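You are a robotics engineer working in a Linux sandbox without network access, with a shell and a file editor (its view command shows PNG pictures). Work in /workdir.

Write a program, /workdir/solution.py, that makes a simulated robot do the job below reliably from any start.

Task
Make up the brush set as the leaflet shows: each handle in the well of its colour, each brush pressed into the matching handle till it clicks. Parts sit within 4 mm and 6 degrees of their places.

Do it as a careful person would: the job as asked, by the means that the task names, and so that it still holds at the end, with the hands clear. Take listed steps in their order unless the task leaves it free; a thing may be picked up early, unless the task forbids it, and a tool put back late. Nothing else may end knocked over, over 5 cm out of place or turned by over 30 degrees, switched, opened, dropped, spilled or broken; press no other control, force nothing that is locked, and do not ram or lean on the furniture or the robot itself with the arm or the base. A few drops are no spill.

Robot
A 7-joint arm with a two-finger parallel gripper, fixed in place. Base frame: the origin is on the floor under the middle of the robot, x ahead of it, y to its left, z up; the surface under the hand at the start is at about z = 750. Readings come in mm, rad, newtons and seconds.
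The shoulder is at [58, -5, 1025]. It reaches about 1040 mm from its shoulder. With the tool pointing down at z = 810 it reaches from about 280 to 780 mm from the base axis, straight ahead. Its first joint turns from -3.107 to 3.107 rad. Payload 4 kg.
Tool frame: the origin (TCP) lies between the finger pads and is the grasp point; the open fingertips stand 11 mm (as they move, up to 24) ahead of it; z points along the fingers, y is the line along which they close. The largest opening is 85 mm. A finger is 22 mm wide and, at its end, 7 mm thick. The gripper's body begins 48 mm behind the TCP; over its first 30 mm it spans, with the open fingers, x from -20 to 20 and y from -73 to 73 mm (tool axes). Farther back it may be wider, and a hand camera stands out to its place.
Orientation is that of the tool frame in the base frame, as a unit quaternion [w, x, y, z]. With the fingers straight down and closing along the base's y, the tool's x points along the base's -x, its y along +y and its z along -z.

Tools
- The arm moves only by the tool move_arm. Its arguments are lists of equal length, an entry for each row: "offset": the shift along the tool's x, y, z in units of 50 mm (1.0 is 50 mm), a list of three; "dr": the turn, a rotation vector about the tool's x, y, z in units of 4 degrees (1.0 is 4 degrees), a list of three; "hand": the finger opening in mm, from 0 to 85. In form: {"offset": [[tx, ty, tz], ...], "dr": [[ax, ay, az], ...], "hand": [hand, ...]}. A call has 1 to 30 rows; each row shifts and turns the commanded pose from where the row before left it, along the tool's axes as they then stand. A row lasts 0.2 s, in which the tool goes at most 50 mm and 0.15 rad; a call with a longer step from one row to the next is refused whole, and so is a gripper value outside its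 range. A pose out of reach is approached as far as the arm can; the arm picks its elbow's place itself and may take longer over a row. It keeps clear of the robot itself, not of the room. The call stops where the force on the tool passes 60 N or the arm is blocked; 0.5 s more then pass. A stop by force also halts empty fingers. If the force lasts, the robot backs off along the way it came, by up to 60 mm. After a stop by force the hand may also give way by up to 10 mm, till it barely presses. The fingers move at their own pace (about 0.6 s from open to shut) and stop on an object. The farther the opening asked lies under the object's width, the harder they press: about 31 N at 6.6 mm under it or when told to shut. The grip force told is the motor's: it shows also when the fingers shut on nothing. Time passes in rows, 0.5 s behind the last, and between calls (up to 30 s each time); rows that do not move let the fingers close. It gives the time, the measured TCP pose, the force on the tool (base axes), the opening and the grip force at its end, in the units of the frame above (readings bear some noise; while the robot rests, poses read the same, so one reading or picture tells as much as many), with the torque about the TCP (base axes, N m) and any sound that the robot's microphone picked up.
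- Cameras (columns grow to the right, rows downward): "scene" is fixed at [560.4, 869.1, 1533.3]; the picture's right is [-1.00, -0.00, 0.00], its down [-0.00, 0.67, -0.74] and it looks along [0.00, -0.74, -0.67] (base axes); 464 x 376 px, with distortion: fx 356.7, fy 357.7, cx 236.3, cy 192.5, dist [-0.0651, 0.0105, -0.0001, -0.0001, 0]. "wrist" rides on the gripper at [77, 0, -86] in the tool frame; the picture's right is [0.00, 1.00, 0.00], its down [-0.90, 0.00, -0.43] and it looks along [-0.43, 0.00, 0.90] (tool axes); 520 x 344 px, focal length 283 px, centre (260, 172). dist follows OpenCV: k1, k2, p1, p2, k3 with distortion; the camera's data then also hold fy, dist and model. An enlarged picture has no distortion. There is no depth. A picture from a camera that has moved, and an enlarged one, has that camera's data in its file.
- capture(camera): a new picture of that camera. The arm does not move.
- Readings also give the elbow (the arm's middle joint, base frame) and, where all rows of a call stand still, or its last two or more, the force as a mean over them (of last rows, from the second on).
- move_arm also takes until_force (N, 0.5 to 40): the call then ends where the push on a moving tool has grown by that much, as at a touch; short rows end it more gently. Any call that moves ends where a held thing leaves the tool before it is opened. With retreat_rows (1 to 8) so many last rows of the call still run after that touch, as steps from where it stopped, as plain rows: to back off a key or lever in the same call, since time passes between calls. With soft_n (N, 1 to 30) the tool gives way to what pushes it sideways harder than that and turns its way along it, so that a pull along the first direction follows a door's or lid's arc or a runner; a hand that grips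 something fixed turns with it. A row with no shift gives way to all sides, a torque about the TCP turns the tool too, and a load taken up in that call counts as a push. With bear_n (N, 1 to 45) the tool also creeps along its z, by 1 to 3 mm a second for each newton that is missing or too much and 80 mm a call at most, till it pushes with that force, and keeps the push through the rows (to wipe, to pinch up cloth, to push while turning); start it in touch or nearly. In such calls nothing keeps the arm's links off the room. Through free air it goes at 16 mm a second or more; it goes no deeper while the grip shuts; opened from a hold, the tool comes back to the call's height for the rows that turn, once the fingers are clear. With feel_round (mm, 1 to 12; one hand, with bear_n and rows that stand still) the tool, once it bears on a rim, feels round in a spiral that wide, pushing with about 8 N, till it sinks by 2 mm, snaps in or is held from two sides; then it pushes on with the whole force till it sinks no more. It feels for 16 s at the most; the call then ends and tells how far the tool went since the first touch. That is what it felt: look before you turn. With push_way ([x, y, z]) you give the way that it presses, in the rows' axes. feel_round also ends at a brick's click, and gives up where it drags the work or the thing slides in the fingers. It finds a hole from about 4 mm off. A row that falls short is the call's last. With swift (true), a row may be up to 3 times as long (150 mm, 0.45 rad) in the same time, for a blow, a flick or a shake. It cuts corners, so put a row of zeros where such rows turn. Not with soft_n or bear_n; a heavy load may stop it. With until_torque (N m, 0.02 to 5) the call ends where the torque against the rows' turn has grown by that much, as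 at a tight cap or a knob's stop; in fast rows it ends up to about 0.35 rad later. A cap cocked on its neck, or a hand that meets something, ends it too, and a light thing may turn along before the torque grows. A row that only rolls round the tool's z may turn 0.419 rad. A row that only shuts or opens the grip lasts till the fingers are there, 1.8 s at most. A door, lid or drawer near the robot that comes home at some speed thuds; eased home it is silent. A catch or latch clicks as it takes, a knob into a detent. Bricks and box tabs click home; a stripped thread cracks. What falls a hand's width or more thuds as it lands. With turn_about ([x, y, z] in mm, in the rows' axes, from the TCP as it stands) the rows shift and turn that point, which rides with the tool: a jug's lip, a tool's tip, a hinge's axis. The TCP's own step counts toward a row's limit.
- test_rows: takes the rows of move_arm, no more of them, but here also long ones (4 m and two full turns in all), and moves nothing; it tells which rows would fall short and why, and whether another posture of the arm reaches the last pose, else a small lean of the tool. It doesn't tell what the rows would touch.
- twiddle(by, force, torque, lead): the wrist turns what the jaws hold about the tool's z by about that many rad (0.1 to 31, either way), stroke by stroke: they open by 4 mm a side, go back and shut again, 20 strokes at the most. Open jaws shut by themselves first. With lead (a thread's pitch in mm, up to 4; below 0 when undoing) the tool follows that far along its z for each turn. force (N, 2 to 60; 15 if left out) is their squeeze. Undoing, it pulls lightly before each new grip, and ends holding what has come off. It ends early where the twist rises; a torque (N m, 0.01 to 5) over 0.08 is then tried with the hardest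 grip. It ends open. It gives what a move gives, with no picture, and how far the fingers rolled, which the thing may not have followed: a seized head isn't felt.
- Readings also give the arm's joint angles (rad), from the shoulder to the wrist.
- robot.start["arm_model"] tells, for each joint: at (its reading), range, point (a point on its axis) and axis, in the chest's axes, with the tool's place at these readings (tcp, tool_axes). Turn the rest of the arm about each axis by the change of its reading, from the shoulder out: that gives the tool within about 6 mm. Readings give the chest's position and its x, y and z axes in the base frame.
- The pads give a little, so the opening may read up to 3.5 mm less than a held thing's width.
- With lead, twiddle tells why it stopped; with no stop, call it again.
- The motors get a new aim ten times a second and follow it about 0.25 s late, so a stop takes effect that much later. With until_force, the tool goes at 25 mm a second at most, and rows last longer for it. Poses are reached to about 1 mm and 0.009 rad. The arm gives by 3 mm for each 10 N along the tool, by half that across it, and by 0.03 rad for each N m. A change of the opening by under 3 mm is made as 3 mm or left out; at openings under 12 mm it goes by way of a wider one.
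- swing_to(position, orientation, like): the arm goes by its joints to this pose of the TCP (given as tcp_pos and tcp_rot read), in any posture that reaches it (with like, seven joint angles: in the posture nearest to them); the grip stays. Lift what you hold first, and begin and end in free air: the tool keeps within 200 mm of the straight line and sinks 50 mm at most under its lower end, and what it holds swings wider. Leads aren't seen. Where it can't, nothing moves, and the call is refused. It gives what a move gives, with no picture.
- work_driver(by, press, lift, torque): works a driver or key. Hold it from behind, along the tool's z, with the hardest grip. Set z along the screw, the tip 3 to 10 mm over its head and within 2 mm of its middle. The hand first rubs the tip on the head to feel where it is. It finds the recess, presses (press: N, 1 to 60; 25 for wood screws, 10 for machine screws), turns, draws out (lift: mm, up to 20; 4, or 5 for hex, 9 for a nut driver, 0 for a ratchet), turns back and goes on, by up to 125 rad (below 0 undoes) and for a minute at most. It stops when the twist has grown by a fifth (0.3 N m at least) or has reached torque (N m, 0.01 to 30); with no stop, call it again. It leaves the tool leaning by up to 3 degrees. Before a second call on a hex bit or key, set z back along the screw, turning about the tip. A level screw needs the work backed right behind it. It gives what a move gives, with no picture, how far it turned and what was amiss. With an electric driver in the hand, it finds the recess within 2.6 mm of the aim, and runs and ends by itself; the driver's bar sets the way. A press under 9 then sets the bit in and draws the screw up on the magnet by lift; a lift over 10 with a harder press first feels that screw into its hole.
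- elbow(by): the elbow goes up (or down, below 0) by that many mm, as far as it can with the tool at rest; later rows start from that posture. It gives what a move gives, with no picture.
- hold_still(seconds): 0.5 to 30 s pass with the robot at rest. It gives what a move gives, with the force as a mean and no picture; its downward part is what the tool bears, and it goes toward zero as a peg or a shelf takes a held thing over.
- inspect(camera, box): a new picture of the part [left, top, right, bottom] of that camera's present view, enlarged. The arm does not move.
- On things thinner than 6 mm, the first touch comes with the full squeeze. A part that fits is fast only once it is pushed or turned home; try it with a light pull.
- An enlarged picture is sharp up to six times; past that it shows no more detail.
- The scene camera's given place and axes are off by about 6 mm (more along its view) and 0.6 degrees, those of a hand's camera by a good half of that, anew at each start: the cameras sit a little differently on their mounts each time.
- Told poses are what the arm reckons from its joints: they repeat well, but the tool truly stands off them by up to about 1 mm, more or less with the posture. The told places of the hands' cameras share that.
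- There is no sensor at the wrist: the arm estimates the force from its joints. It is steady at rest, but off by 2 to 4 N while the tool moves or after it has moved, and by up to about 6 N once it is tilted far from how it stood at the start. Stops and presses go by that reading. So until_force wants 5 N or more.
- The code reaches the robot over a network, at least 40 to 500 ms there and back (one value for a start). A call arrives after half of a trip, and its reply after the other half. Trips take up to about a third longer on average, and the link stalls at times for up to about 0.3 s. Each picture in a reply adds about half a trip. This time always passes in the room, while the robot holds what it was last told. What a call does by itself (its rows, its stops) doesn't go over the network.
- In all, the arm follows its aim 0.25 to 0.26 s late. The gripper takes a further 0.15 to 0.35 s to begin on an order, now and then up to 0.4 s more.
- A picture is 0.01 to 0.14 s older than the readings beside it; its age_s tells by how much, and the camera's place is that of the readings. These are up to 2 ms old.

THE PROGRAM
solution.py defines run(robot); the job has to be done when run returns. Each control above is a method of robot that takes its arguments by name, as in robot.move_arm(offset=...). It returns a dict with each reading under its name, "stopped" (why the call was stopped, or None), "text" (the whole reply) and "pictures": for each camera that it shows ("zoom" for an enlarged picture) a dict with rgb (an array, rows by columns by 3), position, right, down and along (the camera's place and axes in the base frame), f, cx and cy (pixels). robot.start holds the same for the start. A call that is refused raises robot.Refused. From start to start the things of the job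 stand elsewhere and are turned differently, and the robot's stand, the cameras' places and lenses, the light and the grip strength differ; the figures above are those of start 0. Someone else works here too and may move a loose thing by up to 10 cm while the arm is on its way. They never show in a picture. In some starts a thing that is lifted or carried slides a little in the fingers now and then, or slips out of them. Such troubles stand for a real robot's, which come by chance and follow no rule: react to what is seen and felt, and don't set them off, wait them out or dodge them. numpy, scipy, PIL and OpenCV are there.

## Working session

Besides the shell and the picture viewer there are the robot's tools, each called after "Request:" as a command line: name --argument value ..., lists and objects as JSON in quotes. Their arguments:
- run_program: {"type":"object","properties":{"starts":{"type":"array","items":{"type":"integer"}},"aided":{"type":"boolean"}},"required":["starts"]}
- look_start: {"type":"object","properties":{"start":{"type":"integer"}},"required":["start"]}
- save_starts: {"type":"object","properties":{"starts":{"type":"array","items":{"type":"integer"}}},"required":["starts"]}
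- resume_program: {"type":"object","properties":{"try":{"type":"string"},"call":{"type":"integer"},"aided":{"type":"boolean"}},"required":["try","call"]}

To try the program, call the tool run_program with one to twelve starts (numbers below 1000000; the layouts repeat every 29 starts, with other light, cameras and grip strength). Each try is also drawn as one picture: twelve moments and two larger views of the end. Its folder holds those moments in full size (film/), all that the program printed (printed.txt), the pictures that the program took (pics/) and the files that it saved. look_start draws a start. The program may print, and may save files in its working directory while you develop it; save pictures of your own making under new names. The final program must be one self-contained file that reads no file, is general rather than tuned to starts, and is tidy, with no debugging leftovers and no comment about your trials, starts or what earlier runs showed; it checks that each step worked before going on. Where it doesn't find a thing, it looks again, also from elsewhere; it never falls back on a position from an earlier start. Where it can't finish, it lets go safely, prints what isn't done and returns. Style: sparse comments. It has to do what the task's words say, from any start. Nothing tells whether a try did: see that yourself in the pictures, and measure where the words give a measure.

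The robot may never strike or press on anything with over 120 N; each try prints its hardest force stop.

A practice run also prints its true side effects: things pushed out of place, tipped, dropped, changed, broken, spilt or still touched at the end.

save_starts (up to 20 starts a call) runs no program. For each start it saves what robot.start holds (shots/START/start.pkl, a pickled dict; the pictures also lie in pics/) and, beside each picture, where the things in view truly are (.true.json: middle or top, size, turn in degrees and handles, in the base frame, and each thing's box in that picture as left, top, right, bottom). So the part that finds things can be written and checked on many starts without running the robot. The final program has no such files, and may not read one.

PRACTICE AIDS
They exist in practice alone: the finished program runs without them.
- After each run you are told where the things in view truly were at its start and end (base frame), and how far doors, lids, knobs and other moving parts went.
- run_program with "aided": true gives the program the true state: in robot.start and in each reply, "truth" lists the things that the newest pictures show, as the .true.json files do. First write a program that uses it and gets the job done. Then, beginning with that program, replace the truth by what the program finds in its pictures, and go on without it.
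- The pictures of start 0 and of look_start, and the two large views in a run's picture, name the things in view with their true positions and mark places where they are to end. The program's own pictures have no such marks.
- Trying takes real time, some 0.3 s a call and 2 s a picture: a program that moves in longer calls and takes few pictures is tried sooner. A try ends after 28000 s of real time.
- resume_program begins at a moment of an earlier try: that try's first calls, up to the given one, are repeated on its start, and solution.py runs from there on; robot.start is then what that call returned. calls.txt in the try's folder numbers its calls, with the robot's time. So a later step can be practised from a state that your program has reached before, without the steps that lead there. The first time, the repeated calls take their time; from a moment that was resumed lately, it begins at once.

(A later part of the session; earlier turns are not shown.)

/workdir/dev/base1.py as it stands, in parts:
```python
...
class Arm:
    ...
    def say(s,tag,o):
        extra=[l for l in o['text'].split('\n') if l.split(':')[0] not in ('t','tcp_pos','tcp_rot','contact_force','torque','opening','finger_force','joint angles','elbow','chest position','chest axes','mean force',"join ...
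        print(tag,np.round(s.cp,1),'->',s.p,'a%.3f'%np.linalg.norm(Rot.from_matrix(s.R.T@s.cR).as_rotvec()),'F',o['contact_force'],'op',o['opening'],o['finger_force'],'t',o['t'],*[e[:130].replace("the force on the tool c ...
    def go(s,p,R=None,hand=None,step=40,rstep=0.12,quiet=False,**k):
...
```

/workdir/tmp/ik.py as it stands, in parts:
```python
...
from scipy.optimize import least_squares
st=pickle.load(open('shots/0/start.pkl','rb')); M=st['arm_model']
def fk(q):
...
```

```bash
cd /workdir; cut -c1-600 runs/009_start18/printed.txt | head -32; cd runs/009_start18; python3 - <<'E'
import pickle,cv2,numpy as np
st=pickle.load(open('../../shots/18/start.pkl','rb'))
cam=st['pictures']['scene']; d=cam['position']-np.array([450,100,1100]); az=np.arctan2(d[1],d[0])
e=np.array([np.sin(az),-np.cos(az),0])
out=[]
for n in('g0','g1'):
    p=pickle.load(open(n+'.pkl','rb'))
    s=2.5
    Z,X=np.meshgrid(np.arange(280,-50,-1/s),np.arange(-140,140,1/s),indexing='ij')
    P=np.array([450,100,1050])+X[...,None]*e+Z[...,None]*np.array([0,0,1.])
    d=P-p['position']; zz=d@p['along']
    im=cv2.remap(p['rgb'],(p['cx']+p['f']*(d@p['right'])/zz).astype('f'),(p['cy']+p['f']*(d@p['down'])/zz).astype('f'),cv2.INTER_CUBIC)[...,::-1].copy()
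    im=(255*(im/255.)**0.6).astype('u1')
    for x in range(-120,140,20): cv2.line(im,(int((x+140)*s),0),(int((x+140)*s),2000),(0,200,200) if x else (0,0,255),1); cv2.putText(im,str(x),(int((x+140)*s)-12,820),0,.4,(0,0,255))
    for z in range(-40,280,20): cv2.line(im,(0,int((280-z)*s)),(2000,int((280-z)*s)),(0,200,200) if z else (0,0,255),1); cv2.putText(im,str(z),(0,int((280-z)*s)),0,.4,(0,0,255))
    out.append(im)
cv2.imwrite('../../tmp/a.png',np.hstack(out))
E
```

```text
go [ 450.  100. 1050.] -> [ 449.2  100.7 1050. ] a0.004 F [-0.2, -0.8, -0.5] op 30.0 0.1 t 1.8
go [ 450.  100. 1050.] -> [ 449.8   99.7 1050.4] a0.005 F [-0.4, 0.0, 0.2] op 30.0 0.0 t 5.4
t: 5.4
tcp_pos: [449.8, 99.7, 1050.4]
tcp_rot: [0.001, 0.709, 0.705, 0.002]
contact_force: [-0.4, 0.0, 0.2]
torque: [-0.08, -0.07, -0.08]
opening: 30.0
finger_force: 0.0
joint angles: [2.513, -0.407, 1.943, 1.607, 0.386, 1.389, 0.955]
elbow: [199.0, -83.1, 1413.1]
joints allow a turn about the tool's z of: [4.363, -2.793]
chest position: [-0.1, 0.0, 1024.9]
chest axes: [[1.0, 0.0, 0.0], [0.0, 1.0, 0.0], [0.0, 0.0, 1.0]]
-100 every row is in reach
-200 would fall short: row 1 (row 1: joint 6, 7 at its end (1 is at the shoulder); short by 2.0 mm and 0.628 rad; another posture of the arm reaches the last pose)
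100 every row is in reach
200 every row is in reach
{'stopped': None, 'text': "would fall short: row 2, 3 (row 2: the arm would meet the robot's body; short by 70.0 mm and 0.0 rad; another posture of the arm reaches the last pose)", 'would fall short': "row 2, 3 (row 2: the arm would meet the robot's body; short by 70.0 mm and 0.0 rad; another posture of the arm reaches the last pose)", 'truth': [{'name': 'red brush handle', 'centre': [488.0, 151.0, 797.0], 'size': [18.0, 18.0, 70.0], 'yaw': -22.0, 'tilt': 0, 'foot_top_z': [762.0, 832.0]}, {'name': 'orange brush handle', 'centre': [443.0, 79.0, 785.0], 'size': [18.0, 18.0, 70.0], 'yaw': 28.0, '
t: 10.9
tcp_pos: [500.1, -0.4, 1050.2]
tcp_rot: [0.001, -0.001, 1.0, 0.001]
contact_force: [-0.1, 0.6, -0.8]
torque: [-0.21, -0.03, -0.02]
opening: 30.0
finger_force: 0.1
joint angles: [2.309, -0.78, 1.534, 1.487, 0.782, 1.655, 2.438]
elbow: [265.2, -208.2, 1328.0]
chest position: [-0.1, 0.0, 1024.9]
chest axes: [[1.0, 0.0, 0.0], [0.0, 1.0, 0.0], [0.0, 0.0, 1.0]]
```

View /workdir/tmp/a.png

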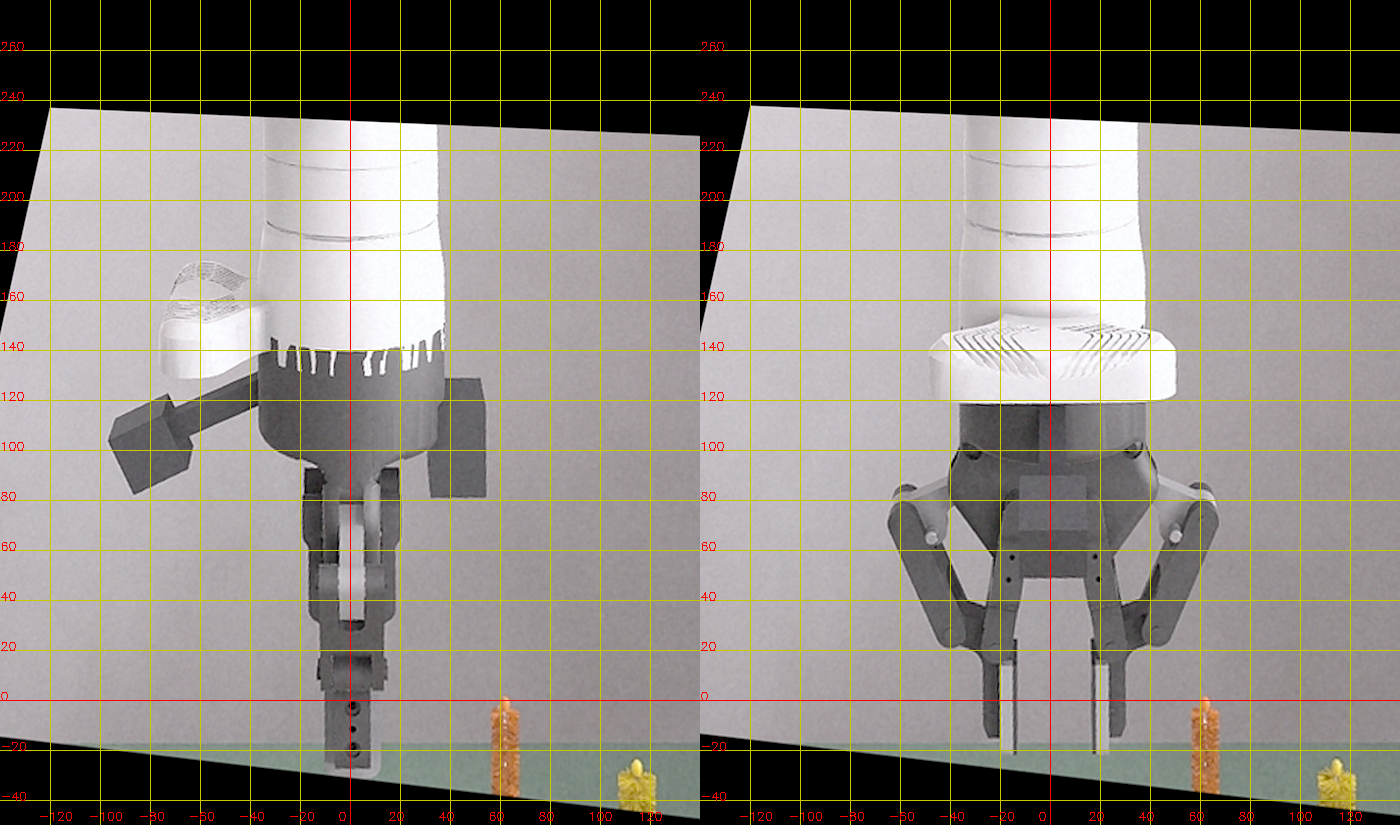

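```bash
cd /workdir
cat > dev/io.py <<'E'
import json,glob,cv2,numpy as np,pickle,os
def load_pic(f):
    p=json.load(open(f[:-4]+'.json')); p={k:(np.array(v,float) if isinstance(v,list) else v) for k,v in p.items()}
    p['rgb']=cv2.imread(f)[...,::-1].copy(); return p
def start(s): return pickle.load(open(f'/workdir/shots/{s}/start.pkl','rb'))
def truth(s):
    T={}
    for c in('scene','wrist'):
        for t in json.load(open(f'/workdir/shots/{s%29}/pics/000_{c}.true.json'))['things']: T[t['name']]=t
    return T
def true_kit(s):
    t=truth(s)['red tube brush']['centre']
    if s%29 in (6,25): return np.array([280,-730.]),-90
    return np.array([t[0]+65,t[1]+218.]),0
E
mv dev/io.py dev/devio.py
cat > tmp/st1.py <<'E'
import sys; sys.path.insert(0,'dev')
from devio import *
def project(p,P):
    d=P-p['position']; z=np.maximum(d@p['along'],1e-3); x=d@p['right']/z; y=d@p['down']/z
    if 'dist' in p:
        k=p['dist']; r2=np.minimum(x*x+y*y,2); s=1+k[0]*r2+k[1]*r2*r2; x=x*s;y=y*s
    return p['cx']+p['f']*x,p['cy']+p.get('fy',p['f'])*y
out=[]
for s in range(29):
    st=start(s); c,yaw=true_kit(s); a=np.radians(yaw); ex=np.array([np.cos(a),np.sin(a),0]); ey=np.array([-np.sin(a),np.cos(a),0])
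    X,Y=np.meshgrid(np.arange(-50,50,1.),np.arange(-160,160,1.),indexing='ij')
    P=np.r_[c,794]+X[...,None]*ex+Y[...,None]*ey
    row=[]
    for cam in('scene','wrist'):
        p=st['pictures'][cam]; u,v=project(p,P)
        row.append(cv2.remap(p['rgb'],u.astype('f'),v.astype('f'),cv2.INTER_LINEAR))
    out.append(np.hstack(row))
out.append(0*out[0])
cv2.imwrite('tmp/a.png',np.hstack([np.vstack(out[i*10:i*10+10]) for i in range(3)])[...,::-1])
E
python3 tmp/st1.py
```

```text
(no output)
```

View /workdir/tmp/a.png

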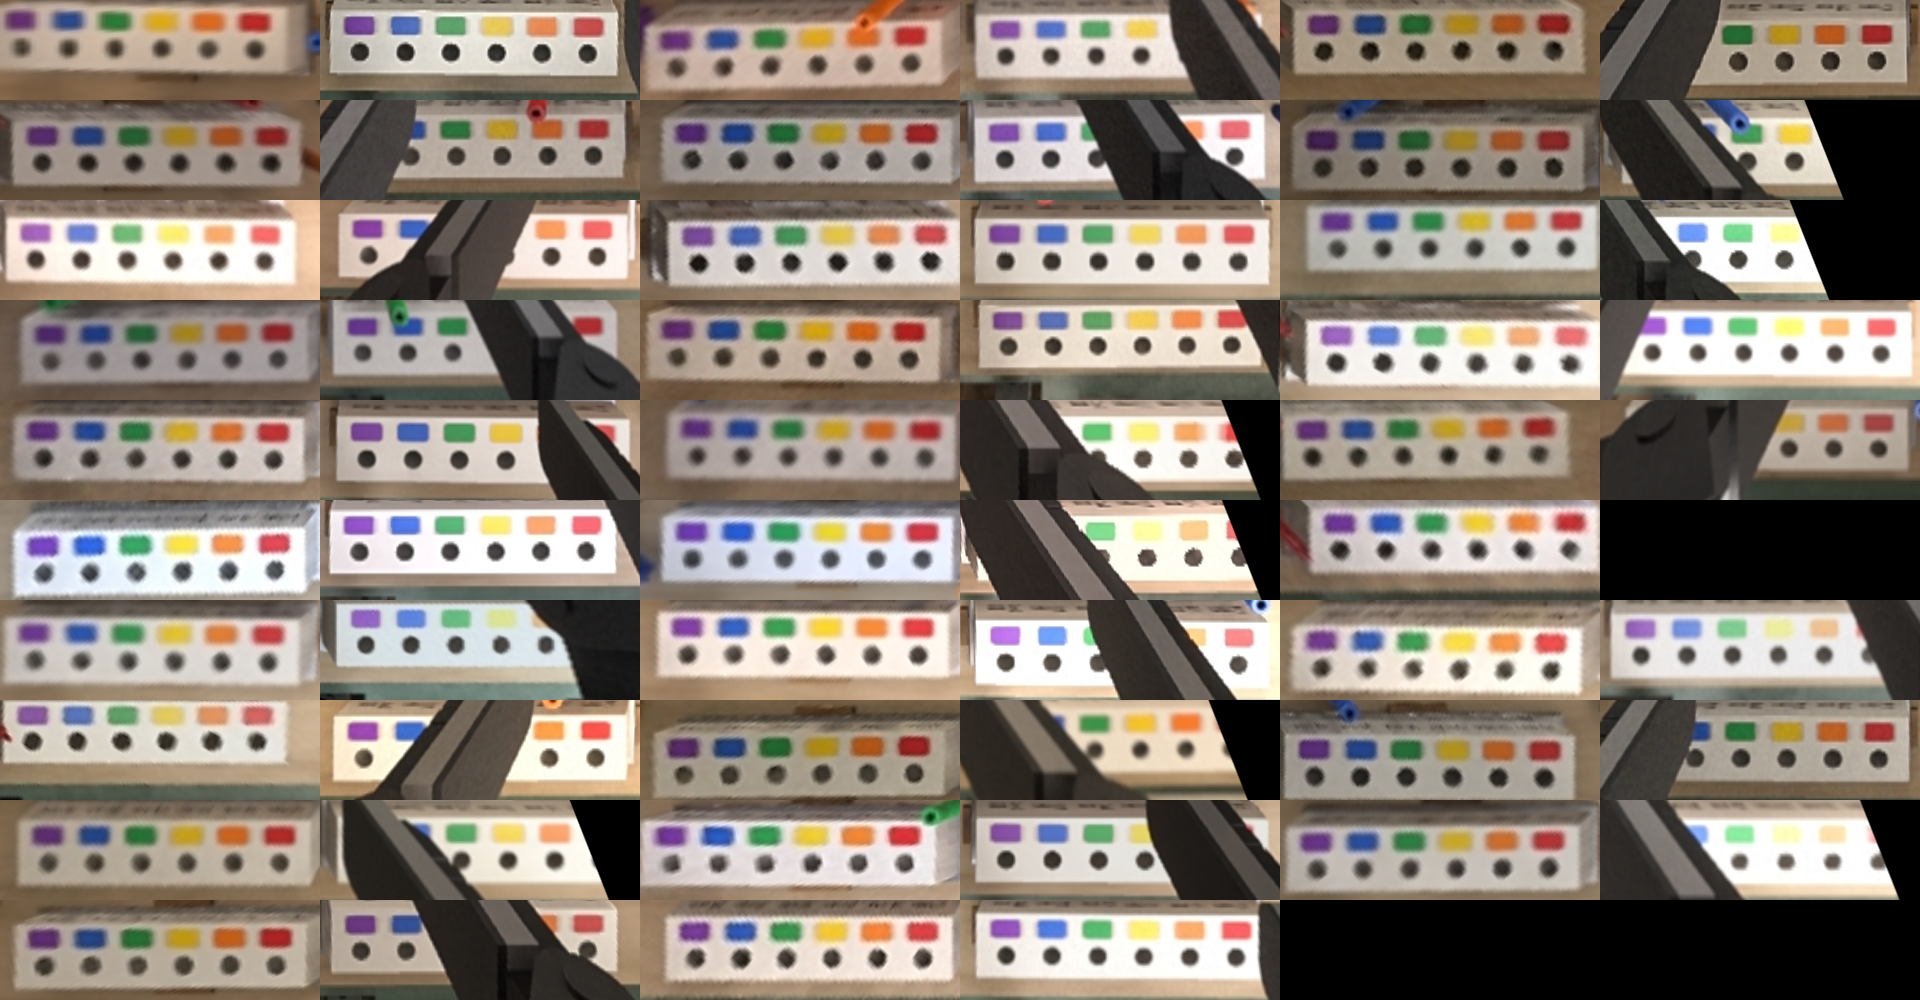

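```bash
cd /workdir; mkdir -p src; cat > src/10_base.py <<'E'
"""Makes up the tube brush set: handles into their wells, then brushes into the handles."""
from dataclasses import dataclass, replace

import cv2
import numpy as np
from scipy import ndimage
from scipy.optimize import least_squares
from scipy.spatial.transform import Rotation

COLOURS = ("red", "orange", "yellow", "green", "blue", "purple")
TABLE_Z = 750.0

# Kit sizes in mm. Kit frame: origin on the table under the stand's middle, x to the back, y to the red end.
STAND_TOP, WELL_FLOOR, BOARD_TOP, RACK_TOP = 44.0, 18.0, 12.0, 28.0
WELL_X, WELL_R, PITCH = 8.0, 9.65, 46.0
LABEL_X, LABEL_HALF = -18.5, (9.5, 15.5)
PAINT = np.array([[.80, .15, .17], [.95, .48, .15], [.95, .80, .20], [.22, .62, .33], [.18, .37, .78], [.48, .22, .66]])

UP = np.array([0.0, 0.0, 1.0])
DOWN = np.diag([-1.0, 1.0, -1.0])


def vec(*values):
    return np.array(values, float)


def unit(v):
    return v / np.maximum(np.linalg.norm(v, axis=-1, keepdims=True), 1e-9)


def turn(rotvec):
    return Rotation.from_rotvec(rotvec).as_matrix()


def rotvec(matrix):
    return Rotation.from_matrix(matrix).as_rotvec()


def wrap(angle):
    return (angle + np.pi) % (2 * np.pi) - np.pi


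def heading(v):
    return np.arctan2(v[..., 1], v[..., 0])


def across(axis):
    """Two unit vectors at right angles to the axis and to each other."""
    first = unit(np.cross(axis, UP if abs(axis[2]) < 0.9 else vec(1, 0, 0)))
    return first, np.cross(axis, first)


def aimed(azimuth, lean):
    """Tool axes for fingers that lean from straight down towards the azimuth, camera on the low side."""
    return turn(UP * azimuth) @ turn(vec(0, -lean, 0)) @ DOWN


def well_y(colour):
    return PITCH * (2.5 - colour)


@dataclass
class Pose:
    pos: np.ndarray
    rot: np.ndarray

    def out(self, points):
        return self.pos + np.asarray(points, float) @ self.rot.T

    def into(self, points):
        return (np.asarray(points, float) - self.pos) @ self.rot

    def moved(self, shift):
        return Pose(self.pos + shift, self.rot)

    def at_height(self, z):
        return Pose(vec(self.pos[0], self.pos[1], z), self.rot)

    @property
    def yaw(self):
        return heading(self.rot[:, 0])


class Trouble(Exception):
    """A step did not work as planned."""


E
cat > src/20_arm.py <<'E'
def lean_and_yaw(rot):
    axis = np.cross(-UP, rot[:, 2])
    lean = unit(axis) * np.arctan2(np.linalg.norm(axis), -rot[2, 2])
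    return lean, heading((turn(-lean) @ rot @ DOWN)[:, 0])


def between(start, end, winding=0, step=50.0, swing=0.14):
    """Poses from start (left out) to end; the roll takes the short way plus so many whole turns."""
    (lean0, yaw0), (lean1, yaw1) = lean_and_yaw(start.rot), lean_and_yaw(end.rot)
    roll = wrap(yaw1 - yaw0) + 2 * np.pi * winding
    angle = np.hypot(roll, np.linalg.norm(lean1 - lean0)) + 0.3 * np.linalg.norm(lean1 - lean0)
    count = max(1, int(np.ceil(max(np.linalg.norm(end.pos - start.pos) / step, angle / swing))))
    return [Pose(start.pos + s * (end.pos - start.pos),
                 turn(lean0 + s * (lean1 - lean0)) @ turn(UP * (yaw0 + s * roll)) @ DOWN)
            for s in np.arange(1, count + 1) / count]


class Arm:
    """Keeps track of the commanded pose and turns lists of poses into rows."""

    def __init__(self, robot):
        self.robot = robot
        self.hand = 85.0
        self.heard = ""
        self.take(robot.start)
        self.aim = self.pose
        model = robot.start["arm_model"]
        joints = np.array(model["point"]) + robot.start["chest position"]
        self.shoulder = joints[1]
        self.span = np.linalg.norm(joints[3] - joints[1]) + np.linalg.norm(joints[5] - joints[3])
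        self.hand_length = np.linalg.norm(np.subtract(model["point"][5], model["tcp"]))

    def take(self, reply):
        w, x, y, z = reply["tcp_rot"]
        self.pose = Pose(np.array(reply["tcp_pos"], float), Rotation.from_quat([x, y, z, w]).as_matrix())
        self.force = np.array(reply["contact_force"], float)
        self.opening = reply["opening"]
        self.joints = np.array(reply["joint angles"], float)
        self.stopped = reply["stopped"] or ""
        self.heard += str(reply.get("heard", ""))

    def slack(self, pos, rot):
        """How far the wrist stays inside the arm's span, in mm."""
        return self.span - np.linalg.norm(pos - self.hand_length * rot[..., 2] - self.shoulder, axis=-1)

    def rows(self, poses):
        pairs = list(zip([self.aim] + poses, poses))
        return dict(offset=[(a.into(b.pos) / 50).tolist() for a, b in pairs],
                    dr=[(np.degrees(rotvec(a.rot.T @ b.rot)) / 4).tolist() for a, b in pairs],
                    hand=[float(self.hand)] * len(poses))

    def can_follow(self, poses):
        kept = [poses[i] for i in np.unique(np.linspace(0, len(poses) - 1, 30).round().astype(int))]
        try:
            return "fall short" not in self.robot.test_rows(**self.rows(kept))["text"]
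        except self.robot.Refused:
            return False

    def follow(self, poses, **options):
        """Runs through the poses, one a row. False if the call was stopped."""
        for first in range(0, len(poses), 30):
            chunk = poses[first:first + 30]
            start = self.aim
            self.take(self.robot.move_arm(**self.rows(chunk), **options))
            self.aim = chunk[-1]
            if "row's line" in self.stopped:
                way = unit(self.aim.pos - start.pos)
                self.aim = Pose(start.pos + way * (way @ (self.pose.pos - start.pos)), self.aim.rot)
            elif self.stopped:
                self.aim = self.pose
            if self.stopped:
                return False
        return True

    def line(self, end, step=25.0, **options):
        return self.follow(between(self.aim, end, step=step), **options)

    def shift(self, by, step=25.0, **options):
        return self.line(self.aim.moved(by), step, **options)

    def grip(self, opening):
        self.hand = opening
        self.follow([self.aim])

    def settle(self):
        """In free air a lasting gap between aim and reading means that the aim was lost."""
        gap = np.linalg.norm(self.aim.pos - self.pose.pos)
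        if gap > 2.5 or np.linalg.norm(rotvec(self.aim.rot.T @ self.pose.rot)) > 0.02:
            self.aim = self.pose

    def swing(self, end, like):
        x, y, z, w = Rotation.from_matrix(end.rot).as_quat().tolist()
        try:
            self.take(self.robot.swing_to(position=end.pos.tolist(), orientation=[w, x, y, z], like=like))
        except self.robot.Refused:
            return False
        self.aim = self.pose if self.stopped else end
        self.settle()
        return not self.stopped


E
cat > src/30_view.py <<'E'
class View:
    """A picture with its camera. The mount's error (shift, then turn, in camera axes) is taken out."""

    def __init__(self, picture, mount=np.zeros(6), opening=None):
        self.rgb = picture["rgb"].astype(np.float32)
        self.told = Pose(np.array(picture["position"], float), Rotation.from_matrix(
            np.column_stack([picture["right"], picture["down"], picture["along"]])).as_matrix())
        self.focal = vec(picture["f"], picture.get("fy", picture["f"]))
        self.centre = vec(picture["cx"], picture["cy"])
        self.dist = picture.get("dist", (0.0, 0.0))
        self.size = vec(*self.rgb.shape[1::-1])
        self.opening = opening
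        self.remount(mount)

    def remount(self, mount):
        self.camera = Pose(self.told.out(mount[:3]), self.told.rot @ turn(mount[3:]))

    def project(self, points):
        local = self.camera.into(points)
        flat = local[..., :2] / np.maximum(local[..., 2:], 1.0)
        if self.dist[0]:
            square = np.minimum((flat ** 2).sum(-1, keepdims=True), 2.0)
            flat = flat * (1 + self.dist[0] * square + self.dist[1] * square ** 2)
        return self.centre + self.focal * flat

    def scale(self, point):
        """Pixels for each mm at that point."""
        return self.focal[0] / max(self.camera.into(point)[2], 1.0)

    def inside(self, uv, margin=1.0):
        return ((uv > margin) & (uv < self.size - margin)).all(-1)

    def sample(self, uv, image=None):
        grid = (uv - 0.5).astype(np.float32)
        grid = grid if grid.ndim == 3 else grid[None]
        values = cv2.remap(self.rgb if image is None else image, grid, None, cv2.INTER_LINEAR)
        return values if uv.ndim == 3 else values[0]

    def strips(self, uv, normals, reach, image=None):
        """The picture along short lines through the points, from inside to outside."""
        steps = np.arange(-np.ceil(reach), np.ceil(reach) + 0.1, 0.5)
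        return steps, self.sample(uv[:, None] + normals[:, None] * steps[:, None], image)


def peaks(steps, response):
    """Place and height of each row's maximum, finer than the steps."""
    index = np.clip(response.argmax(1), 1, len(steps) - 2)
    before, top, after = (response[np.arange(len(index)), index + k] for k in (-1, 0, 1))
    fine = np.clip((before - after) / np.minimum(2 * (before - 2 * top + after), -1e-9), -1, 1)
    return steps[index] + fine * (steps[1] - steps[0]), top


def slope(values, sigma=2.0):
    return ndimage.gaussian_filter1d(values, sigma, axis=1, order=1, mode="nearest")


def stand_pattern(cell):
    x, y = np.meshgrid(np.arange(-33, 33.1, cell), np.arange(-141, 141.1, cell), indexing="ij")
    pattern = np.ones(x.shape + (3,), np.float32)
    for colour, paint in enumerate(PAINT):
        pattern[(abs(x - LABEL_X) < LABEL_HALF[0]) & (abs(y - well_y(colour)) < LABEL_HALF[1])] = paint
        pattern[np.hypot(x - WELL_X, y - well_y(colour)) < WELL_R] = 0.25
    return cv2.GaussianBlur(pattern, (0, 0), 2.0 / cell)


def match_stand(view, centre, yaws, radius, cell):
    """Best match of the stand's top near the centre: score and kit frame."""
    pattern = stand_pattern(cell)
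    xs, ys = (np.arange(-(radius // cell) - n // 2, radius // cell + n // 2 + 1) * cell for n in pattern.shape[:2])
    grid = np.stack(np.meshgrid(xs, ys, [STAND_TOP], indexing="ij"), -1)[:, :, 0]
    best = (-1.0, None)
    for yaw in yaws:
        frame = Pose(centre, turn(UP * yaw))
        flat = view.sample(view.project(frame.out(grid)))
        ripple = 3.0 * (np.indices(flat.shape).sum(0) % 2).astype(np.float32)
        _, score, _, (col, row) = cv2.minMaxLoc(cv2.matchTemplate(flat + ripple, pattern, cv2.TM_CCOEFF_NORMED))
        if score > best[0]:
            middle = vec(xs[row + pattern.shape[0] // 2], ys[col + pattern.shape[1] // 2], 0)
            best = (score, Pose(frame.out(middle), frame.rot))
    return best


def find_stand(view):
    score, kit = match_stand(view, vec(0, 0, TABLE_Z), np.radians(np.arange(0, 360, 5)), 1000, 5.5)
    return match_stand(view, kit.pos, kit.yaw + np.radians(np.arange(-5, 5.1, 1)), 20, 1.5)


def stand_marks(wells=range(6), labels=range(6)):
    """Points on the edges of wells and labels with their outward directions, in the kit frame."""
    angles = np.arange(32) * np.pi / 16
    ring = np.column_stack([np.cos(angles), np.sin(angles), 0 * angles])
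    points = [vec(WELL_X, well_y(c), STAND_TOP) + WELL_R * ring for c in wells]
    normals = [ring] * len(points)
    for colour in labels:
        for axis, spread in ((0, np.linspace(-10, 10, 7)), (1, np.linspace(-4, 4, 5))):
            for side in (-1, 1):
                normal = side * np.eye(3)[axis]
                middle = vec(LABEL_X, well_y(colour), STAND_TOP) + normal * LABEL_HALF[axis]
                points.append(middle + spread[:, None] * np.eye(3)[1 - axis])
                normals.append(np.tile(normal, (len(spread), 1)))
    return np.vstack(points), np.vstack(normals)


def image_normals(view, points, outward, tangents):
    uv = view.project(points)
    along = unit(view.project(points + 0.2 * tangents) - uv)
    normals = along[:, ::-1] * [1, -1]
    return uv, normals * np.sign(((view.project(points + 0.2 * outward) - uv) * normals).sum(1))[:, None]


def mark_edges(view, kit, marks, reach):
    """Where the marks' edges show: kit points, their picture places and picture normals."""
    points, outward = kit.out(marks[0]), marks[1] @ kit.rot.T
    uv, normals = image_normals(view, points, outward, np.cross(outward, UP))
    pixels = max(3.0, reach * view.scale(kit.out(STAND_TOP * UP)))
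    steps, strip = view.strips(uv, normals, pixels)
    offset, strength = peaks(steps, slope(strip.min(2)))
    good = view.inside(uv, pixels + 1) & (abs(offset) < pixels - 1)
    if good.any():
        good &= strength > max(2.0, 0.3 * np.percentile(strength[good], 75))
    return marks[0][good], (uv + normals * offset[:, None])[good], normals[good]


def calibrate(views, kit):
    """Fits the hand camera's mount and the kit frame to views of the stand; also gives the misfit in pixels."""
    marks = stand_marks()
    sigma = vec(4, 4, 6, 0.008, 0.008, 0.008, 50, 50, 3, 0.2)

    def frame(values):
        return Pose(vec(kit.pos[0], kit.pos[1], TABLE_Z) + values[6:9], turn(UP * (kit.yaw + values[9])))

    def errors(values):
        for view, _ in found:
            view.remount(values[:6])
        return np.concatenate([((view.project(frame(values).out(points)) - uv) * normals).sum(1)
                               for view, (points, uv, normals) in found] + [3 * values / sigma])

    matches = [(view, match_stand(view, kit.pos, [kit.yaw], 25, 1.0)) for view in views]
    found = [(view, mark_edges(view, near, marks, 3.5)) for view, (score, near) in matches if score > 0.45]
    if len(found) < 3:
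        raise Trouble("the stand shows in too few pictures")
    values = np.zeros(10)
    for _ in range(3):
        values = least_squares(errors, values, loss="soft_l1", f_scale=0.5, x_scale=sigma).x
        misfit = np.median(abs(errors(values)))
        found = [(view, mark_edges(view, frame(values), marks, 3.0)) for view, _ in found]
    return values[:6], frame(values), misfit


E
cat > dev/t_stand.py <<'E'
import sys,time; sys.path.insert(0,'dev')
from devio import *
exec(''.join(open(f).read() for f in sorted(glob.glob('src/[123]0*.py'))))
for s in range(29):
    st=start(s); c,yaw=true_kit(s); t=time.time(); r=[]
    for cam in('scene','wrist'):
        sc,k=find_stand(View(st['pictures'][cam])); r.append('%.2f %s %.0f'%(sc,np.round(k.pos[:2]-c),np.degrees(k.yaw)-yaw))
    print(s,r,'%.1fs'%(time.time()-t))
E
python3 dev/t_stand.py
```

```text
0 ['0.86 [-12. -20.] 0', '0.80 [-6. -5.] 0'] 6.9s
1 ['0.91 [ 4. -6.] 0', '0.58 [-1. 45.] 0'] 6.5s
2 ['0.88 [  1. -11.] -1', '0.34 [-384.  217.] 0'] 7.1s
3 ['0.86 [-1.  4.] 0', '0.34 [-398. -248.] 0'] 6.4s
4 ['0.85 [-3. -1.] -1', '0.50 [  1. -43.] -1'] 6.6s
5 ['0.90 [10. -1.] 1', '0.84 [-6. -6.] 0'] 6.5s
6 ['0.91 [-8.  0.] -1', '0.45 [-47.  14.] -0'] 6.3s
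7 ['0.80 [-16. -17.] 0', '0.40 [0. 1.] 0'] 6.5s
8 ['0.91 [2. 4.] 0', '0.34 [-371. -253.] 0'] 6.7s
9 ['0.90 [4. 1.] 0', '0.37 [  59. -229.] 179'] 6.5s
10 ['0.87 [ 5. -5.] 1', '0.42 [ -1. -46.] 1'] 6.6s
11 ['0.88 [-2.  8.] 0', '0.34 [-384. -188.] 0'] 6.6s
12 ['0.90 [ 3. 12.] 0', '0.88 [4. 2.] 0'] 6.6s
13 ['0.88 [-3. -7.] -1', '0.66 [-12.   0.] 0'] 6.7s
14 ['0.88 [-6. 11.] -1', '0.38 [-245. -672.] -91'] 7.0s
15 ['0.89 [-2.  8.] 0', '0.30 [ -92. -169.] 180'] 6.7s
16 ['0.92 [-7.  3.] 0', '0.34 [  72. -223.] 179'] 6.8s
17 ['0.90 [12.  0.] 0', '0.38 [-215. -645.] -91'] 6.9s
18 ['0.88 [  2. -10.] 0', '0.32 [-118. -208.] 88'] 6.7s
19 ['0.90 [-2.  9.] 0', '0.86 [-2.  1.] -1'] 6.6s
20 ['0.91 [-8. -4.] 0', '0.54 [ 4. 48.] 0'] 6.5s
21 ['0.87 [ 6. -2.] 0', '0.34 [-367. -316.] 0'] 6.6s
22 ['0.88 [-14.  12.] 0', '0.34 [-378. -270.] 0'] 6.9s
23 ['0.89 [ 6. 11.] 0', '0.75 [-4. 52.] 0'] 6.7s
24 ['0.87 [ -2. -17.] 1', '0.34 [-316.  180.] 180'] 6.6s
25 ['0.88 [11.  9.] -0', '0.36 [180. 536.] -1'] 6.5s
26 ['0.87 [ 7. -3.] -1', '0.58 [ -2. -50.] 0'] 6.6s
27 ['0.91 [ 18. -13.] 0', '0.62 [ 0. 50.] 0'] 6.5s
28 ['0.91 [ 7. -6.] 0', '0.39 [-227. -676.] -92'] 6.2s
```

```bash
cd /workdir; cat > dev/e6.py <<'E'
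import pickle,json
class Job:
    def __init__(self, robot):
        self.robot = robot
        self.arm = Arm(robot)
        self.mount = np.zeros(6)
        camera = View(robot.start["pictures"]["wrist"]).camera
        self.eye = Pose(self.arm.pose.into(camera.pos), self.arm.pose.rot.T @ camera.rot)
        self.log=[]
    def look(self,tag):
        p=self.robot.capture(camera="wrist")["pictures"]["wrist"]
        self.keep(tag,p)
        return View(p, self.mount, self.arm.opening)
    def keep(self,tag,p):
        self.log.append(dict(tag=tag,pic=p,opening=self.arm.opening,tcp=self.arm.pose.pos,rot=self.arm.pose.rot,q=self.arm.joints))
    def zoom(self,view,point,width,tag):
        half=np.clip(width*view.scale(point)/2,view.size[0]/12,view.size[0]/2)*view.size/view.size[0]
        mid=np.clip(view.project(point),half,view.size-half)
        p=self.robot.inspect(camera="wrist",box=[int(round(x)) for x in (*(mid-half),*(mid+half))])["pictures"]["zoom"]
        self.keep(tag,p)
    def facing(self, target, rot, distance, dip=0.0):
        ray = rot @ self.eye.rot @ vec(0, np.sin(dip), np.cos(dip))
        return Pose(target - distance * ray - rot @ self.eye.pos, rot)
    def windings(self, start, end):
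        def roll(pose): return lean_and_yaw(pose.rot)[1] - heading(pose.pos - self.arm.shoulder) + np.pi
        now = self.arm.joints[6] + wrap(roll(start) - self.arm.joints[6])
        after = now + wrap(lean_and_yaw(end.rot)[1]-lean_and_yaw(start.rot)[1]) - wrap(heading(end.pos - self.arm.shoulder)-heading(start.pos - self.arm.shoulder))
        other = -int(np.sign(after))
        return [0] if abs(after) < 2.4 else [0, other] if abs(after) < np.pi + 0.5 else [other, 0]
    def travel(self, goal, height=930):
        arm=self.arm; arm.settle()
        h=max(height,min(goal.pos[2],arm.aim.pos[2]))
        a=arm.aim.at_height(max(h,arm.aim.pos[2])); b=goal.at_height(max(h,goal.pos[2]))
        for w in self.windings(a,b):
            path=between(arm.aim,a)+between(a,b,w)+between(b,goal)
            if arm.can_follow(path):
                ok=arm.follow(path); print('travel',goal.pos.round(),w,arm.joints,np.round(np.linalg.norm(arm.pose.pos-goal.pos),1),arm.stopped); return ok
        print('NO WAY',goal.pos.round(),arm.slack(goal.pos,goal.rot)); return False
    def leaning(self, bearing, lean, yaw):
        return aimed(bearing, lean) @ turn(-UP * yaw)
def run(robot):
    j=Job(robot); arm=j.arm
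    score,kit=find_stand(View(robot.start['pictures']['scene']))
    b=heading(kit.out(vec(-100,0,0))[:2]-arm.shoulder[:2])
    home=Pose(vec(*(arm.shoulder[:2]+400*vec(np.cos(b),np.sin(b))),1080),aimed(b-1.0,0))
    print('swing',arm.swing(home,[float(b),0.2,0,1.5,0,1.4,np.pi-1.0]),arm.joints)
    views=[]
    for lean,yaw in ((35,-170),(25,-105),(25,-50),(32,-5),(8,-5)):
        rot=j.leaning(kit.yaw,np.radians(lean),np.radians(yaw))
        if j.travel(j.facing(kit.out(vec(0,0,STAND_TOP)),rot,280,-0.12)): views.append(j.look('cal'))
    j.mount,kit,mis=calibrate(views,kit)
    print('CAL',j.mount[:3].round(2),np.degrees(j.mount[3:]).round(2),kit.pos.round(2),np.degrees(kit.yaw).round(2),mis)
    for x,ys in ((-130,(300,100,-100,-300)),(-260,(-340,-120,100,320)),(-390,(280,0,-280))):
        for y in ys:
            p=kit.out(vec(x,y,240)); bb=heading(p-arm.shoulder)
            for lean in np.radians(range(0,40,5)):
                rot=j.leaning(bb,lean,kit.yaw-bb-0.1) 
                if arm.slack(p,rot)>30: break
            if j.travel(Pose(p,rot)): j.look('sur')
    T={t['name']:t for t in robot.capture(camera='scene')['truth']}
    T.update({t['name']:t for t in robot.start['truth'] if t['name'] not in T})
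    names=[n for n in T if 'brush handle' in n or 'tube brush' in n]
    names.sort(key=lambda n:kit.into(T[n]['centre'])[1])
    for n in names:
        c=np.array(T[n]['centre']); bb=heading(c-arm.shoulder)
        if np.random.rand()<0.35 and T[n]['tilt']==0: continue
        for az,lean in ((bb-0.2,0.45),(bb-1.2,0.2)):
            for extra in (0,0.15,0.3,0.45):
                rot=turn(extra*vec(np.sin(bb),-np.cos(bb),0))@aimed(az,lean)
                goal=j.facing(c,rot,250)
                if goal.pos[2]<925: goal=goal.at_height(925)
                if arm.slack(goal.pos,rot)>25: break
            if j.travel(goal):
                v=j.look('near '+n); j.zoom(v,c,140 if 'handle' in n else 220,'zoom '+n)
    T2={t['name']:t for t in robot.capture(camera='scene')['truth']}
    pickle.dump(dict(log=j.log,mount=j.mount,kit=(kit.pos,kit.rot),T0=robot.start['truth'],T=T,T2=T2),open('data.pkl','wb'))
E
cat src/[123]0*.py dev/e6.py > solution.py
```

```text
(no output)
```

Request:
run_program --starts '[16,13]' --aided true

```text
start 16: the program ran to its end; ended at 115 s after 137 calls; force stops 0; side effects: none; picture: runs/010_start16/film.png
truly, at the start (base frame, mm): red brush handle middle [626.0, 471.0, 785.0], turned -20.0 degrees; orange brush handle middle [758.0, 389.0, 797.0], turned -105.0 degrees; yellow brush handle middle [487.0, 440.0, 797.0], turned 80.0 degrees; green brush handle middle [491.0, 131.0, 797.0], turned 98.0 degrees; blue brush handle middle [645.0, 232.0, 797.0], turned 135.0 degrees; purple brush handle middle [546.0, 125.0, 797.0], turned 122.0 degrees; red tube brush middle [665.0, -88.0, 824.0], turned 0.0 degrees; orange tube brush middle [535.0, -152.0, 824.0], turned 0.0 degrees; yellow tube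 brush middle [600.0, -88.0, 824.0], turned 0.0 degrees; green tube brush middle [665.0, -152.0, 824.0], turned 0.0 degrees; blue tube brush middle [534.0, -14.0, 776.0], turned 76.0 degrees; purple tube brush middle [396.0, -53.0, 767.0], turned 141.0 degrees; brush set kit board middle [635.0, 130.0, 764.0], turned -90.0 degrees; white brush stand middle [730.0, 130.0, 778.0], turned -90.0 degrees
truly, at the end (base frame, mm): red brush handle middle [626.0, 471.0, 785.0], turned -20.0 degrees; orange brush handle middle [758.0, 389.0, 797.0], turned -105.0 degrees; yellow brush handle middle [487.0, 440.0, 797.0], turned 80.0 degrees; green brush handle middle [491.0, 131.0, 797.0], turned 98.0 degrees; blue brush handle middle [645.0, 232.0, 797.0], turned 135.0 degrees; red tube brush middle [665.0, -88.0, 824.0], turned 0.0 degrees; orange tube brush middle [535.0, -152.0, 824.0], turned 0.0 degrees; yellow tube brush middle [600.0, -88.0, 824.0], turned 0.0 degrees; green tube brush middle [665.0, -152.0, 824.0], turned 0.0 degrees; blue tube brush middle [534.0, -14.0, 776.0], turned 76.0 degrees; purple tube brush middle [396.0, -53.0, 767.0], turned 141.0 degrees; carton of handles middle [610.0, 640.0, 805.0], turned -90.0 degrees; brush set kit board middle [635.0, 130.0, 764.0], turned -90.0 degrees; white brush stand middle [730.0, 130.0, 778.0], turned -90.0 degrees; brush set leaflet middle [961.0, 303.0, 883.0], turned -94.0 degrees
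. 990.] 0 [-0.246  0.665 -0.581  1.201  0.349  1.374  2.742] 0.5 
travel [ 600. -170.  990.] 0 [-0.616  0.754 -0.689  1.077  0.454  1.45   3.06 ] 1.2 
travel [ 470. -210.  990.] 0 [-1.07   0.604 -1.     1.501  0.515  1.321  3.065] 0.1 
travel [470.  10. 990.] 0 [-0.723  0.539 -1.147  1.667  0.513  1.276  2.517] 0.7 
travel [470. 230. 990.] 0 [-0.077  0.634 -1.016  1.47   0.543  1.342  2.068] 0.6 
travel [470. 450. 990.] 0 [ 0.539  0.902 -0.855  0.853  0.634  1.59   1.899] 0.5 
travel [340. 410. 990.] 0 [ 0.443  0.668 -0.967  1.379  0.548  1.37   1.632] 0.8 
travel [340. 130. 990.] 0 [-0.658  0.284 -1.321  1.955  0.304  1.133  2.26 ] 0.5 
travel [ 340. -150.  990.] 0 [-1.571  0.621 -1.651  1.929  0.637  1.328  2.768] 0.4 
travel [ 585. -113.  937.] 0 [-0.81   0.63  -1.033  1.824  1.108  0.831  1.93 ] 1.3 
travel [658. -94. 955.] 0 [-0.377  0.871 -0.777  1.038  0.771  1.463  1.382] 1.8 
travel [ 458. -108.  937.] 0 [-1.08   0.365 -1.164  2.189  1.042  0.644  1.817] 0.8 
travel [532. -94. 955.] 0 [-0.579  0.618 -0.84   1.546  0.681  1.265  1.21 ] 1.0 
travel [582. -58. 937.] 0 [-0.738  0.62  -1.07   1.868  1.133  0.831  1.894] 0.7 
travel [652. -31. 955.] 0 [-0.304  0.852 -0.815  1.103  0.789  1.45   1.346] 1.5 
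travel [517. -56. 937.] 0 [-0.843  0.487 -1.117  2.058  1.11   0.738  1.819] 0.6 
travel [588. -31. 955.] 0 [-0.398  0.719 -0.843  1.377  0.735  1.34   1.244] 1.4 
NO WAY [313. -21. 925.] 517.187852586098
travel [384.   4. 925.] 0 [-0.576  0.351 -0.983  2.077  0.595  0.991  1.023] 1.5 
travel [448.   6. 925.] 0 [-0.813  0.333 -1.166  2.276  1.098  0.588  1.731] 1.5 
travel [515.  41. 925.] 0 [-0.325  0.618 -0.864  1.681  0.724  1.169  1.121] 1.4 
travel [403. 123. 925.] 0 [-0.607  0.318 -1.304  2.332  1.105  0.595  1.702] 1.7 
travel [455. 177. 928.] 0 [-0.044  0.588 -0.92   1.745  0.723  1.166  1.089] 1.6 
travel [558. 216. 925.] 0 [-0.194  0.693 -1.073  1.819  1.187  0.867  1.881] 1.7 
travel [605. 274. 928.] 0 [ 0.23   0.927 -0.826  1.051  0.834  1.443  1.351] 2.1 
travel [674. 362. 925.] 0 [ 0.162  0.993 -1.011  1.166  1.161  1.079  2.244] 2.5 
travel [680. 407. 925.] 0 [ 0.412  1.045 -0.822  0.859  1.056  1.236  1.328] 3.0 
travel [414. 390. 925.] 0 [ 0.166  0.688 -1.15   1.885  1.227  0.873  1.834] 1.5 
travel [433. 462. 928.] 0 [ 0.6    0.899 -0.888  1.152  0.862  1.419  1.3  ] 1.5 
travel [548. 429. 925.] 0 [ 0.239  0.878 -1.042  1.456  1.182  0.988  2.086] 1.2 
travel [560. 486. 925.] 0 [ 0.592  1.026 -0.836  0.85   0.96   1.379  1.4  ] 0.7

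start 13: the program ran to its end; ended at 128 s after 131 calls; force stops 0; side effects: none; picture: runs/010_start13/film.png
truly, at the start (base frame, mm): red brush handle middle [592.0, 312.0, 797.0], turned -94.0 degrees; orange brush handle middle [761.0, 417.0, 797.0], turned 154.0 degrees; yellow brush handle middle [613.0, 163.0, 797.0], turned -99.0 degrees; green brush handle middle [663.0, 263.0, 797.0], turned 70.0 degrees; blue brush handle middle [658.0, 210.0, 797.0], turned 94.0 degrees; purple brush handle middle [593.0, 480.0, 785.0], turned -148.0 degrees; red tube brush middle [715.0, -88.0, 824.0], turned 0.0 degrees; orange tube brush middle [585.0, -152.0, 824.0], turned 0.0 degrees; yellow tube brush middle [650.0, -88.0, 824.0], turned 0.0 degrees; green tube brush middle [715.0, -152.0, 824.0], turned 0.0 degrees; blue tube brush middle [572.0, -32.0, 776.0], turned 96.0 degrees; purple tube brush middle [760.0, -220.0, 768.0], turned -78.0 degrees; brush set kit board middle [685.0, 130.0, 764.0], turned -90.0 degrees; white brush stand middle [780.0, 130.0, 778.0], turned -90.0 degrees
truly, at the end (base frame, mm): red brush handle middle [592.0, 312.0, 797.0], turned -94.0 degrees; orange brush handle middle [761.0, 417.0, 797.0], turned 154.0 degrees; yellow brush handle middle [613.0, 163.0, 797.0], turned -99.0 degrees; green brush handle middle [663.0, 263.0, 797.0], turned 70.0 degrees; blue brush handle middle [658.0, 210.0, 797.0], turned 94.0 degrees; purple brush handle middle [593.0, 480.0, 785.0], turned -148.0 degrees; red tube brush middle [715.0, -88.0, 824.0], turned 0.0 degrees; orange tube brush middle [585.0, -152.0, 824.0], turned 0.0 degrees; yellow tube brush middle [650.0, -88.0, 824.0], turned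 0.0 degrees; green tube brush middle [715.0, -152.0, 824.0], turned 0.0 degrees; blue tube brush middle [572.0, -32.0, 776.0], turned 96.0 degrees; purple tube brush middle [760.0, -220.0, 768.0], turned -78.0 degrees; carton of handles middle [660.0, 640.0, 805.0], turned -90.0 degrees; brush set kit board middle [685.0, 130.0, 764.0], turned -90.0 degrees
1.159  2.255] 0.5 
travel [650. 230. 989.] 0 [ 0.239  0.892 -0.417  0.707  0.321  1.587  2.531] 0.8 
travel [650.  30. 989.] 0 [-0.143  0.766 -0.449  0.97   0.307  1.463  2.81 ] 0.7 
travel [ 650. -170.  989.] 0 [-0.534  0.887 -0.731  0.827  0.545  1.574  3.06 ] 0.9 
travel [ 520. -210.  989.] 0 [-0.955  0.707 -0.998  1.344  0.588  1.398  3.012] 0.6 
travel [520.  10. 989.] 0 [-0.576  0.6   -0.998  1.51   0.515  1.314  2.564] 0.4 
travel [520. 230. 989.] 0 [-0.012  0.695 -0.911  1.309  0.541  1.391  2.164] 0.6 
travel [520. 450. 989.] 0 [ 0.576  0.988 -0.796  0.62   0.646  1.681  2.033] 1.2 
travel [390. 410. 989.] 0 [ 0.44   0.716 -0.897  1.264  0.548  1.408  1.744] 0.9 
travel [390. 130. 989.] 0 [-0.473  0.356 -1.108  1.838  0.347  1.161  2.286] 0.4 
travel [ 390. -150.  989.] 0 [-1.361  0.564 -1.412  1.812  0.583  1.283  2.831] 1.5 
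travel [ 682. -177.  925.] 0 [-0.702  0.808 -0.888  1.461  1.052  0.894  2.152] 0.4 
travel [ 738. -156.  925.] 0 [-0.354  0.979 -0.649  0.866  0.803  1.316  1.447] 0.8 
travel [ 506. -111.  937.] 0 [-0.922  0.424 -1.004  2.065  1.009  0.646  1.925] 0.6 
travel [580. -94. 955.] 0 [-0.478  0.682 -0.747  1.388  0.674  1.297  1.304] 0.9 
travel [ 634. -115.  937.] 0 [-0.709  0.688 -0.939  1.663  1.044  0.846  2.068] 0.4 
travel [707. -95. 955.] 0 [-0.267  0.965 -0.675  0.77   0.738  1.539  1.532] 0.6 
travel [567. -58. 937.] 0 [-0.731  0.543 -0.995  1.922  1.07   0.738  1.937] 0.7 
travel [637. -32. 955.] 0 [-0.295  0.791 -0.728  1.173  0.703  1.391  1.377] 0.2 
travel [631. -59. 937.] 0 [-0.625  0.665 -0.942  1.705  1.054  0.831  2.035] 0.3 
travel [701. -32. 955.] 0 [-0.195  0.941 -0.702  0.84   0.752  1.52   1.496] 0.8 
travel [486.  -9. 925.] 0 [-0.74   0.387 -1.047  2.176  1.093  0.607  1.796] 1.0 
travel [554.  23. 925.] 0 [-0.293  0.66  -0.77   1.557  0.705  1.19   1.208] 1.1 
travel [525. 155. 925.] 0 [-0.332  0.559 -1.052  1.984  1.14   0.75   1.841] 1.1 
travel [578. 209. 928.] 0 [ 0.086  0.796 -0.801  1.309  0.771  1.318  1.272] 1.1 
travel [570. 198. 925.] 0 [-0.209  0.665 -1.014  1.813  1.155  0.82   1.918] 1.2 
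travel [620. 254. 928.] 0 [ 0.204  0.916 -0.777  1.038  0.799  1.426  1.386] 2.0 
travel [677. 388. 925.] 0 [ 0.232  0.997 -0.946  1.091  1.101  1.065  2.304] 1.8 
travel [683. 433. 925.] 0 [ 0.48   1.068 -0.757  0.754  0.993  1.243  1.407] 2.1 
travel [517. 435. 925.] 0 [ 0.274  0.838 -1.016  1.518  1.173  0.958  2.054] 2.6 
travel [527. 493. 925.] 0 [ 0.614  0.981 -0.817  0.949  0.935  1.344  1.356] 0.8
```

```bash
cd /workdir; head -9 runs/010_start16/printed.txt; head -9 runs/010_start13/printed.txt; python3 - <<'E'
import pickle,cv2,numpy as np
d=pickle.load(open('runs/010_start16/data.pkl','rb'))
ims=[l['pic']['rgb'] for l in d['log'][:16]]
m=np.vstack([np.hstack(ims[i*4:i*4+4]) for i in range(4)])
cv2.imwrite('tmp/a.png',m[...,::-1])
E
```

```text
swing True [2.370e-01 2.230e-01 7.000e-03 1.492e+00 2.000e-03 1.422e+00 2.140e+00]
travel [630. 135. 948.] 0 [ 0.668  0.456  0.468  1.859 -0.086  0.279 -0.054] 0.8 
travel [650. 145. 958.] 0 [0.335 0.513 0.042 1.564 0.18  0.654 0.888] 0.5 
travel [639. 143. 953.] 0 [ 0.162  0.511 -0.215  1.602  0.401  0.66   1.669] 0.3 
travel [617. 134. 940.] 0 [ 0.159  0.447 -0.23   1.845  0.738  0.421  2.1  ] 0.8 
travel [685. 134. 970.] 0 [ 2.000e-03  8.120e-01 -5.320e-01  9.830e-01  4.400e-01  1.304e+00
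  2.602e+00] 0.9 
CAL [ 2.14 -4.48  0.6 ] [-0.07 -0.38 -0.23] [729.93 130.27 749.57] 0.05 0.3136611095408001
travel [600. 430. 990.] 0 [ 0.522  0.92  -0.511  0.684  0.431  1.433  2.201] 0.8 
swing True [ 0.173  0.206 -0.03   1.515  0.01   1.421  2.147]
travel [684. 127. 948.] 0 [ 0.567  0.546  0.433  1.689 -0.18   0.354  0.051] 0.5 
travel [704. 137. 959.] 0 [0.297 0.618 0.063 1.372 0.115 0.735 0.969] 1.1 
travel [694. 135. 954.] 0 [ 0.169  0.609 -0.159  1.417  0.332  0.721  1.768] 0.6 
travel [671. 127. 940.] 0 [ 0.113  0.546 -0.248  1.665  0.648  0.487  2.238] 0.9 
travel [740. 126. 970.] 0 [ 0.082  0.949 -0.387  0.649  0.354  1.449  2.723] 0.8 
CAL [-0.18 -0.53 -5.45] [-0.44 -0.17  0.43] [779.87 129.42 748.53] -0.06 0.2955480481138515
travel [650. 430. 989.] 0 [ 0.482  0.866 -0.407  0.819  0.36   1.159  2.255] 0.5 
travel [650. 230. 989.] 0 [ 0.239  0.892 -0.417  0.707  0.321  1.587  2.531] 0.8 
```

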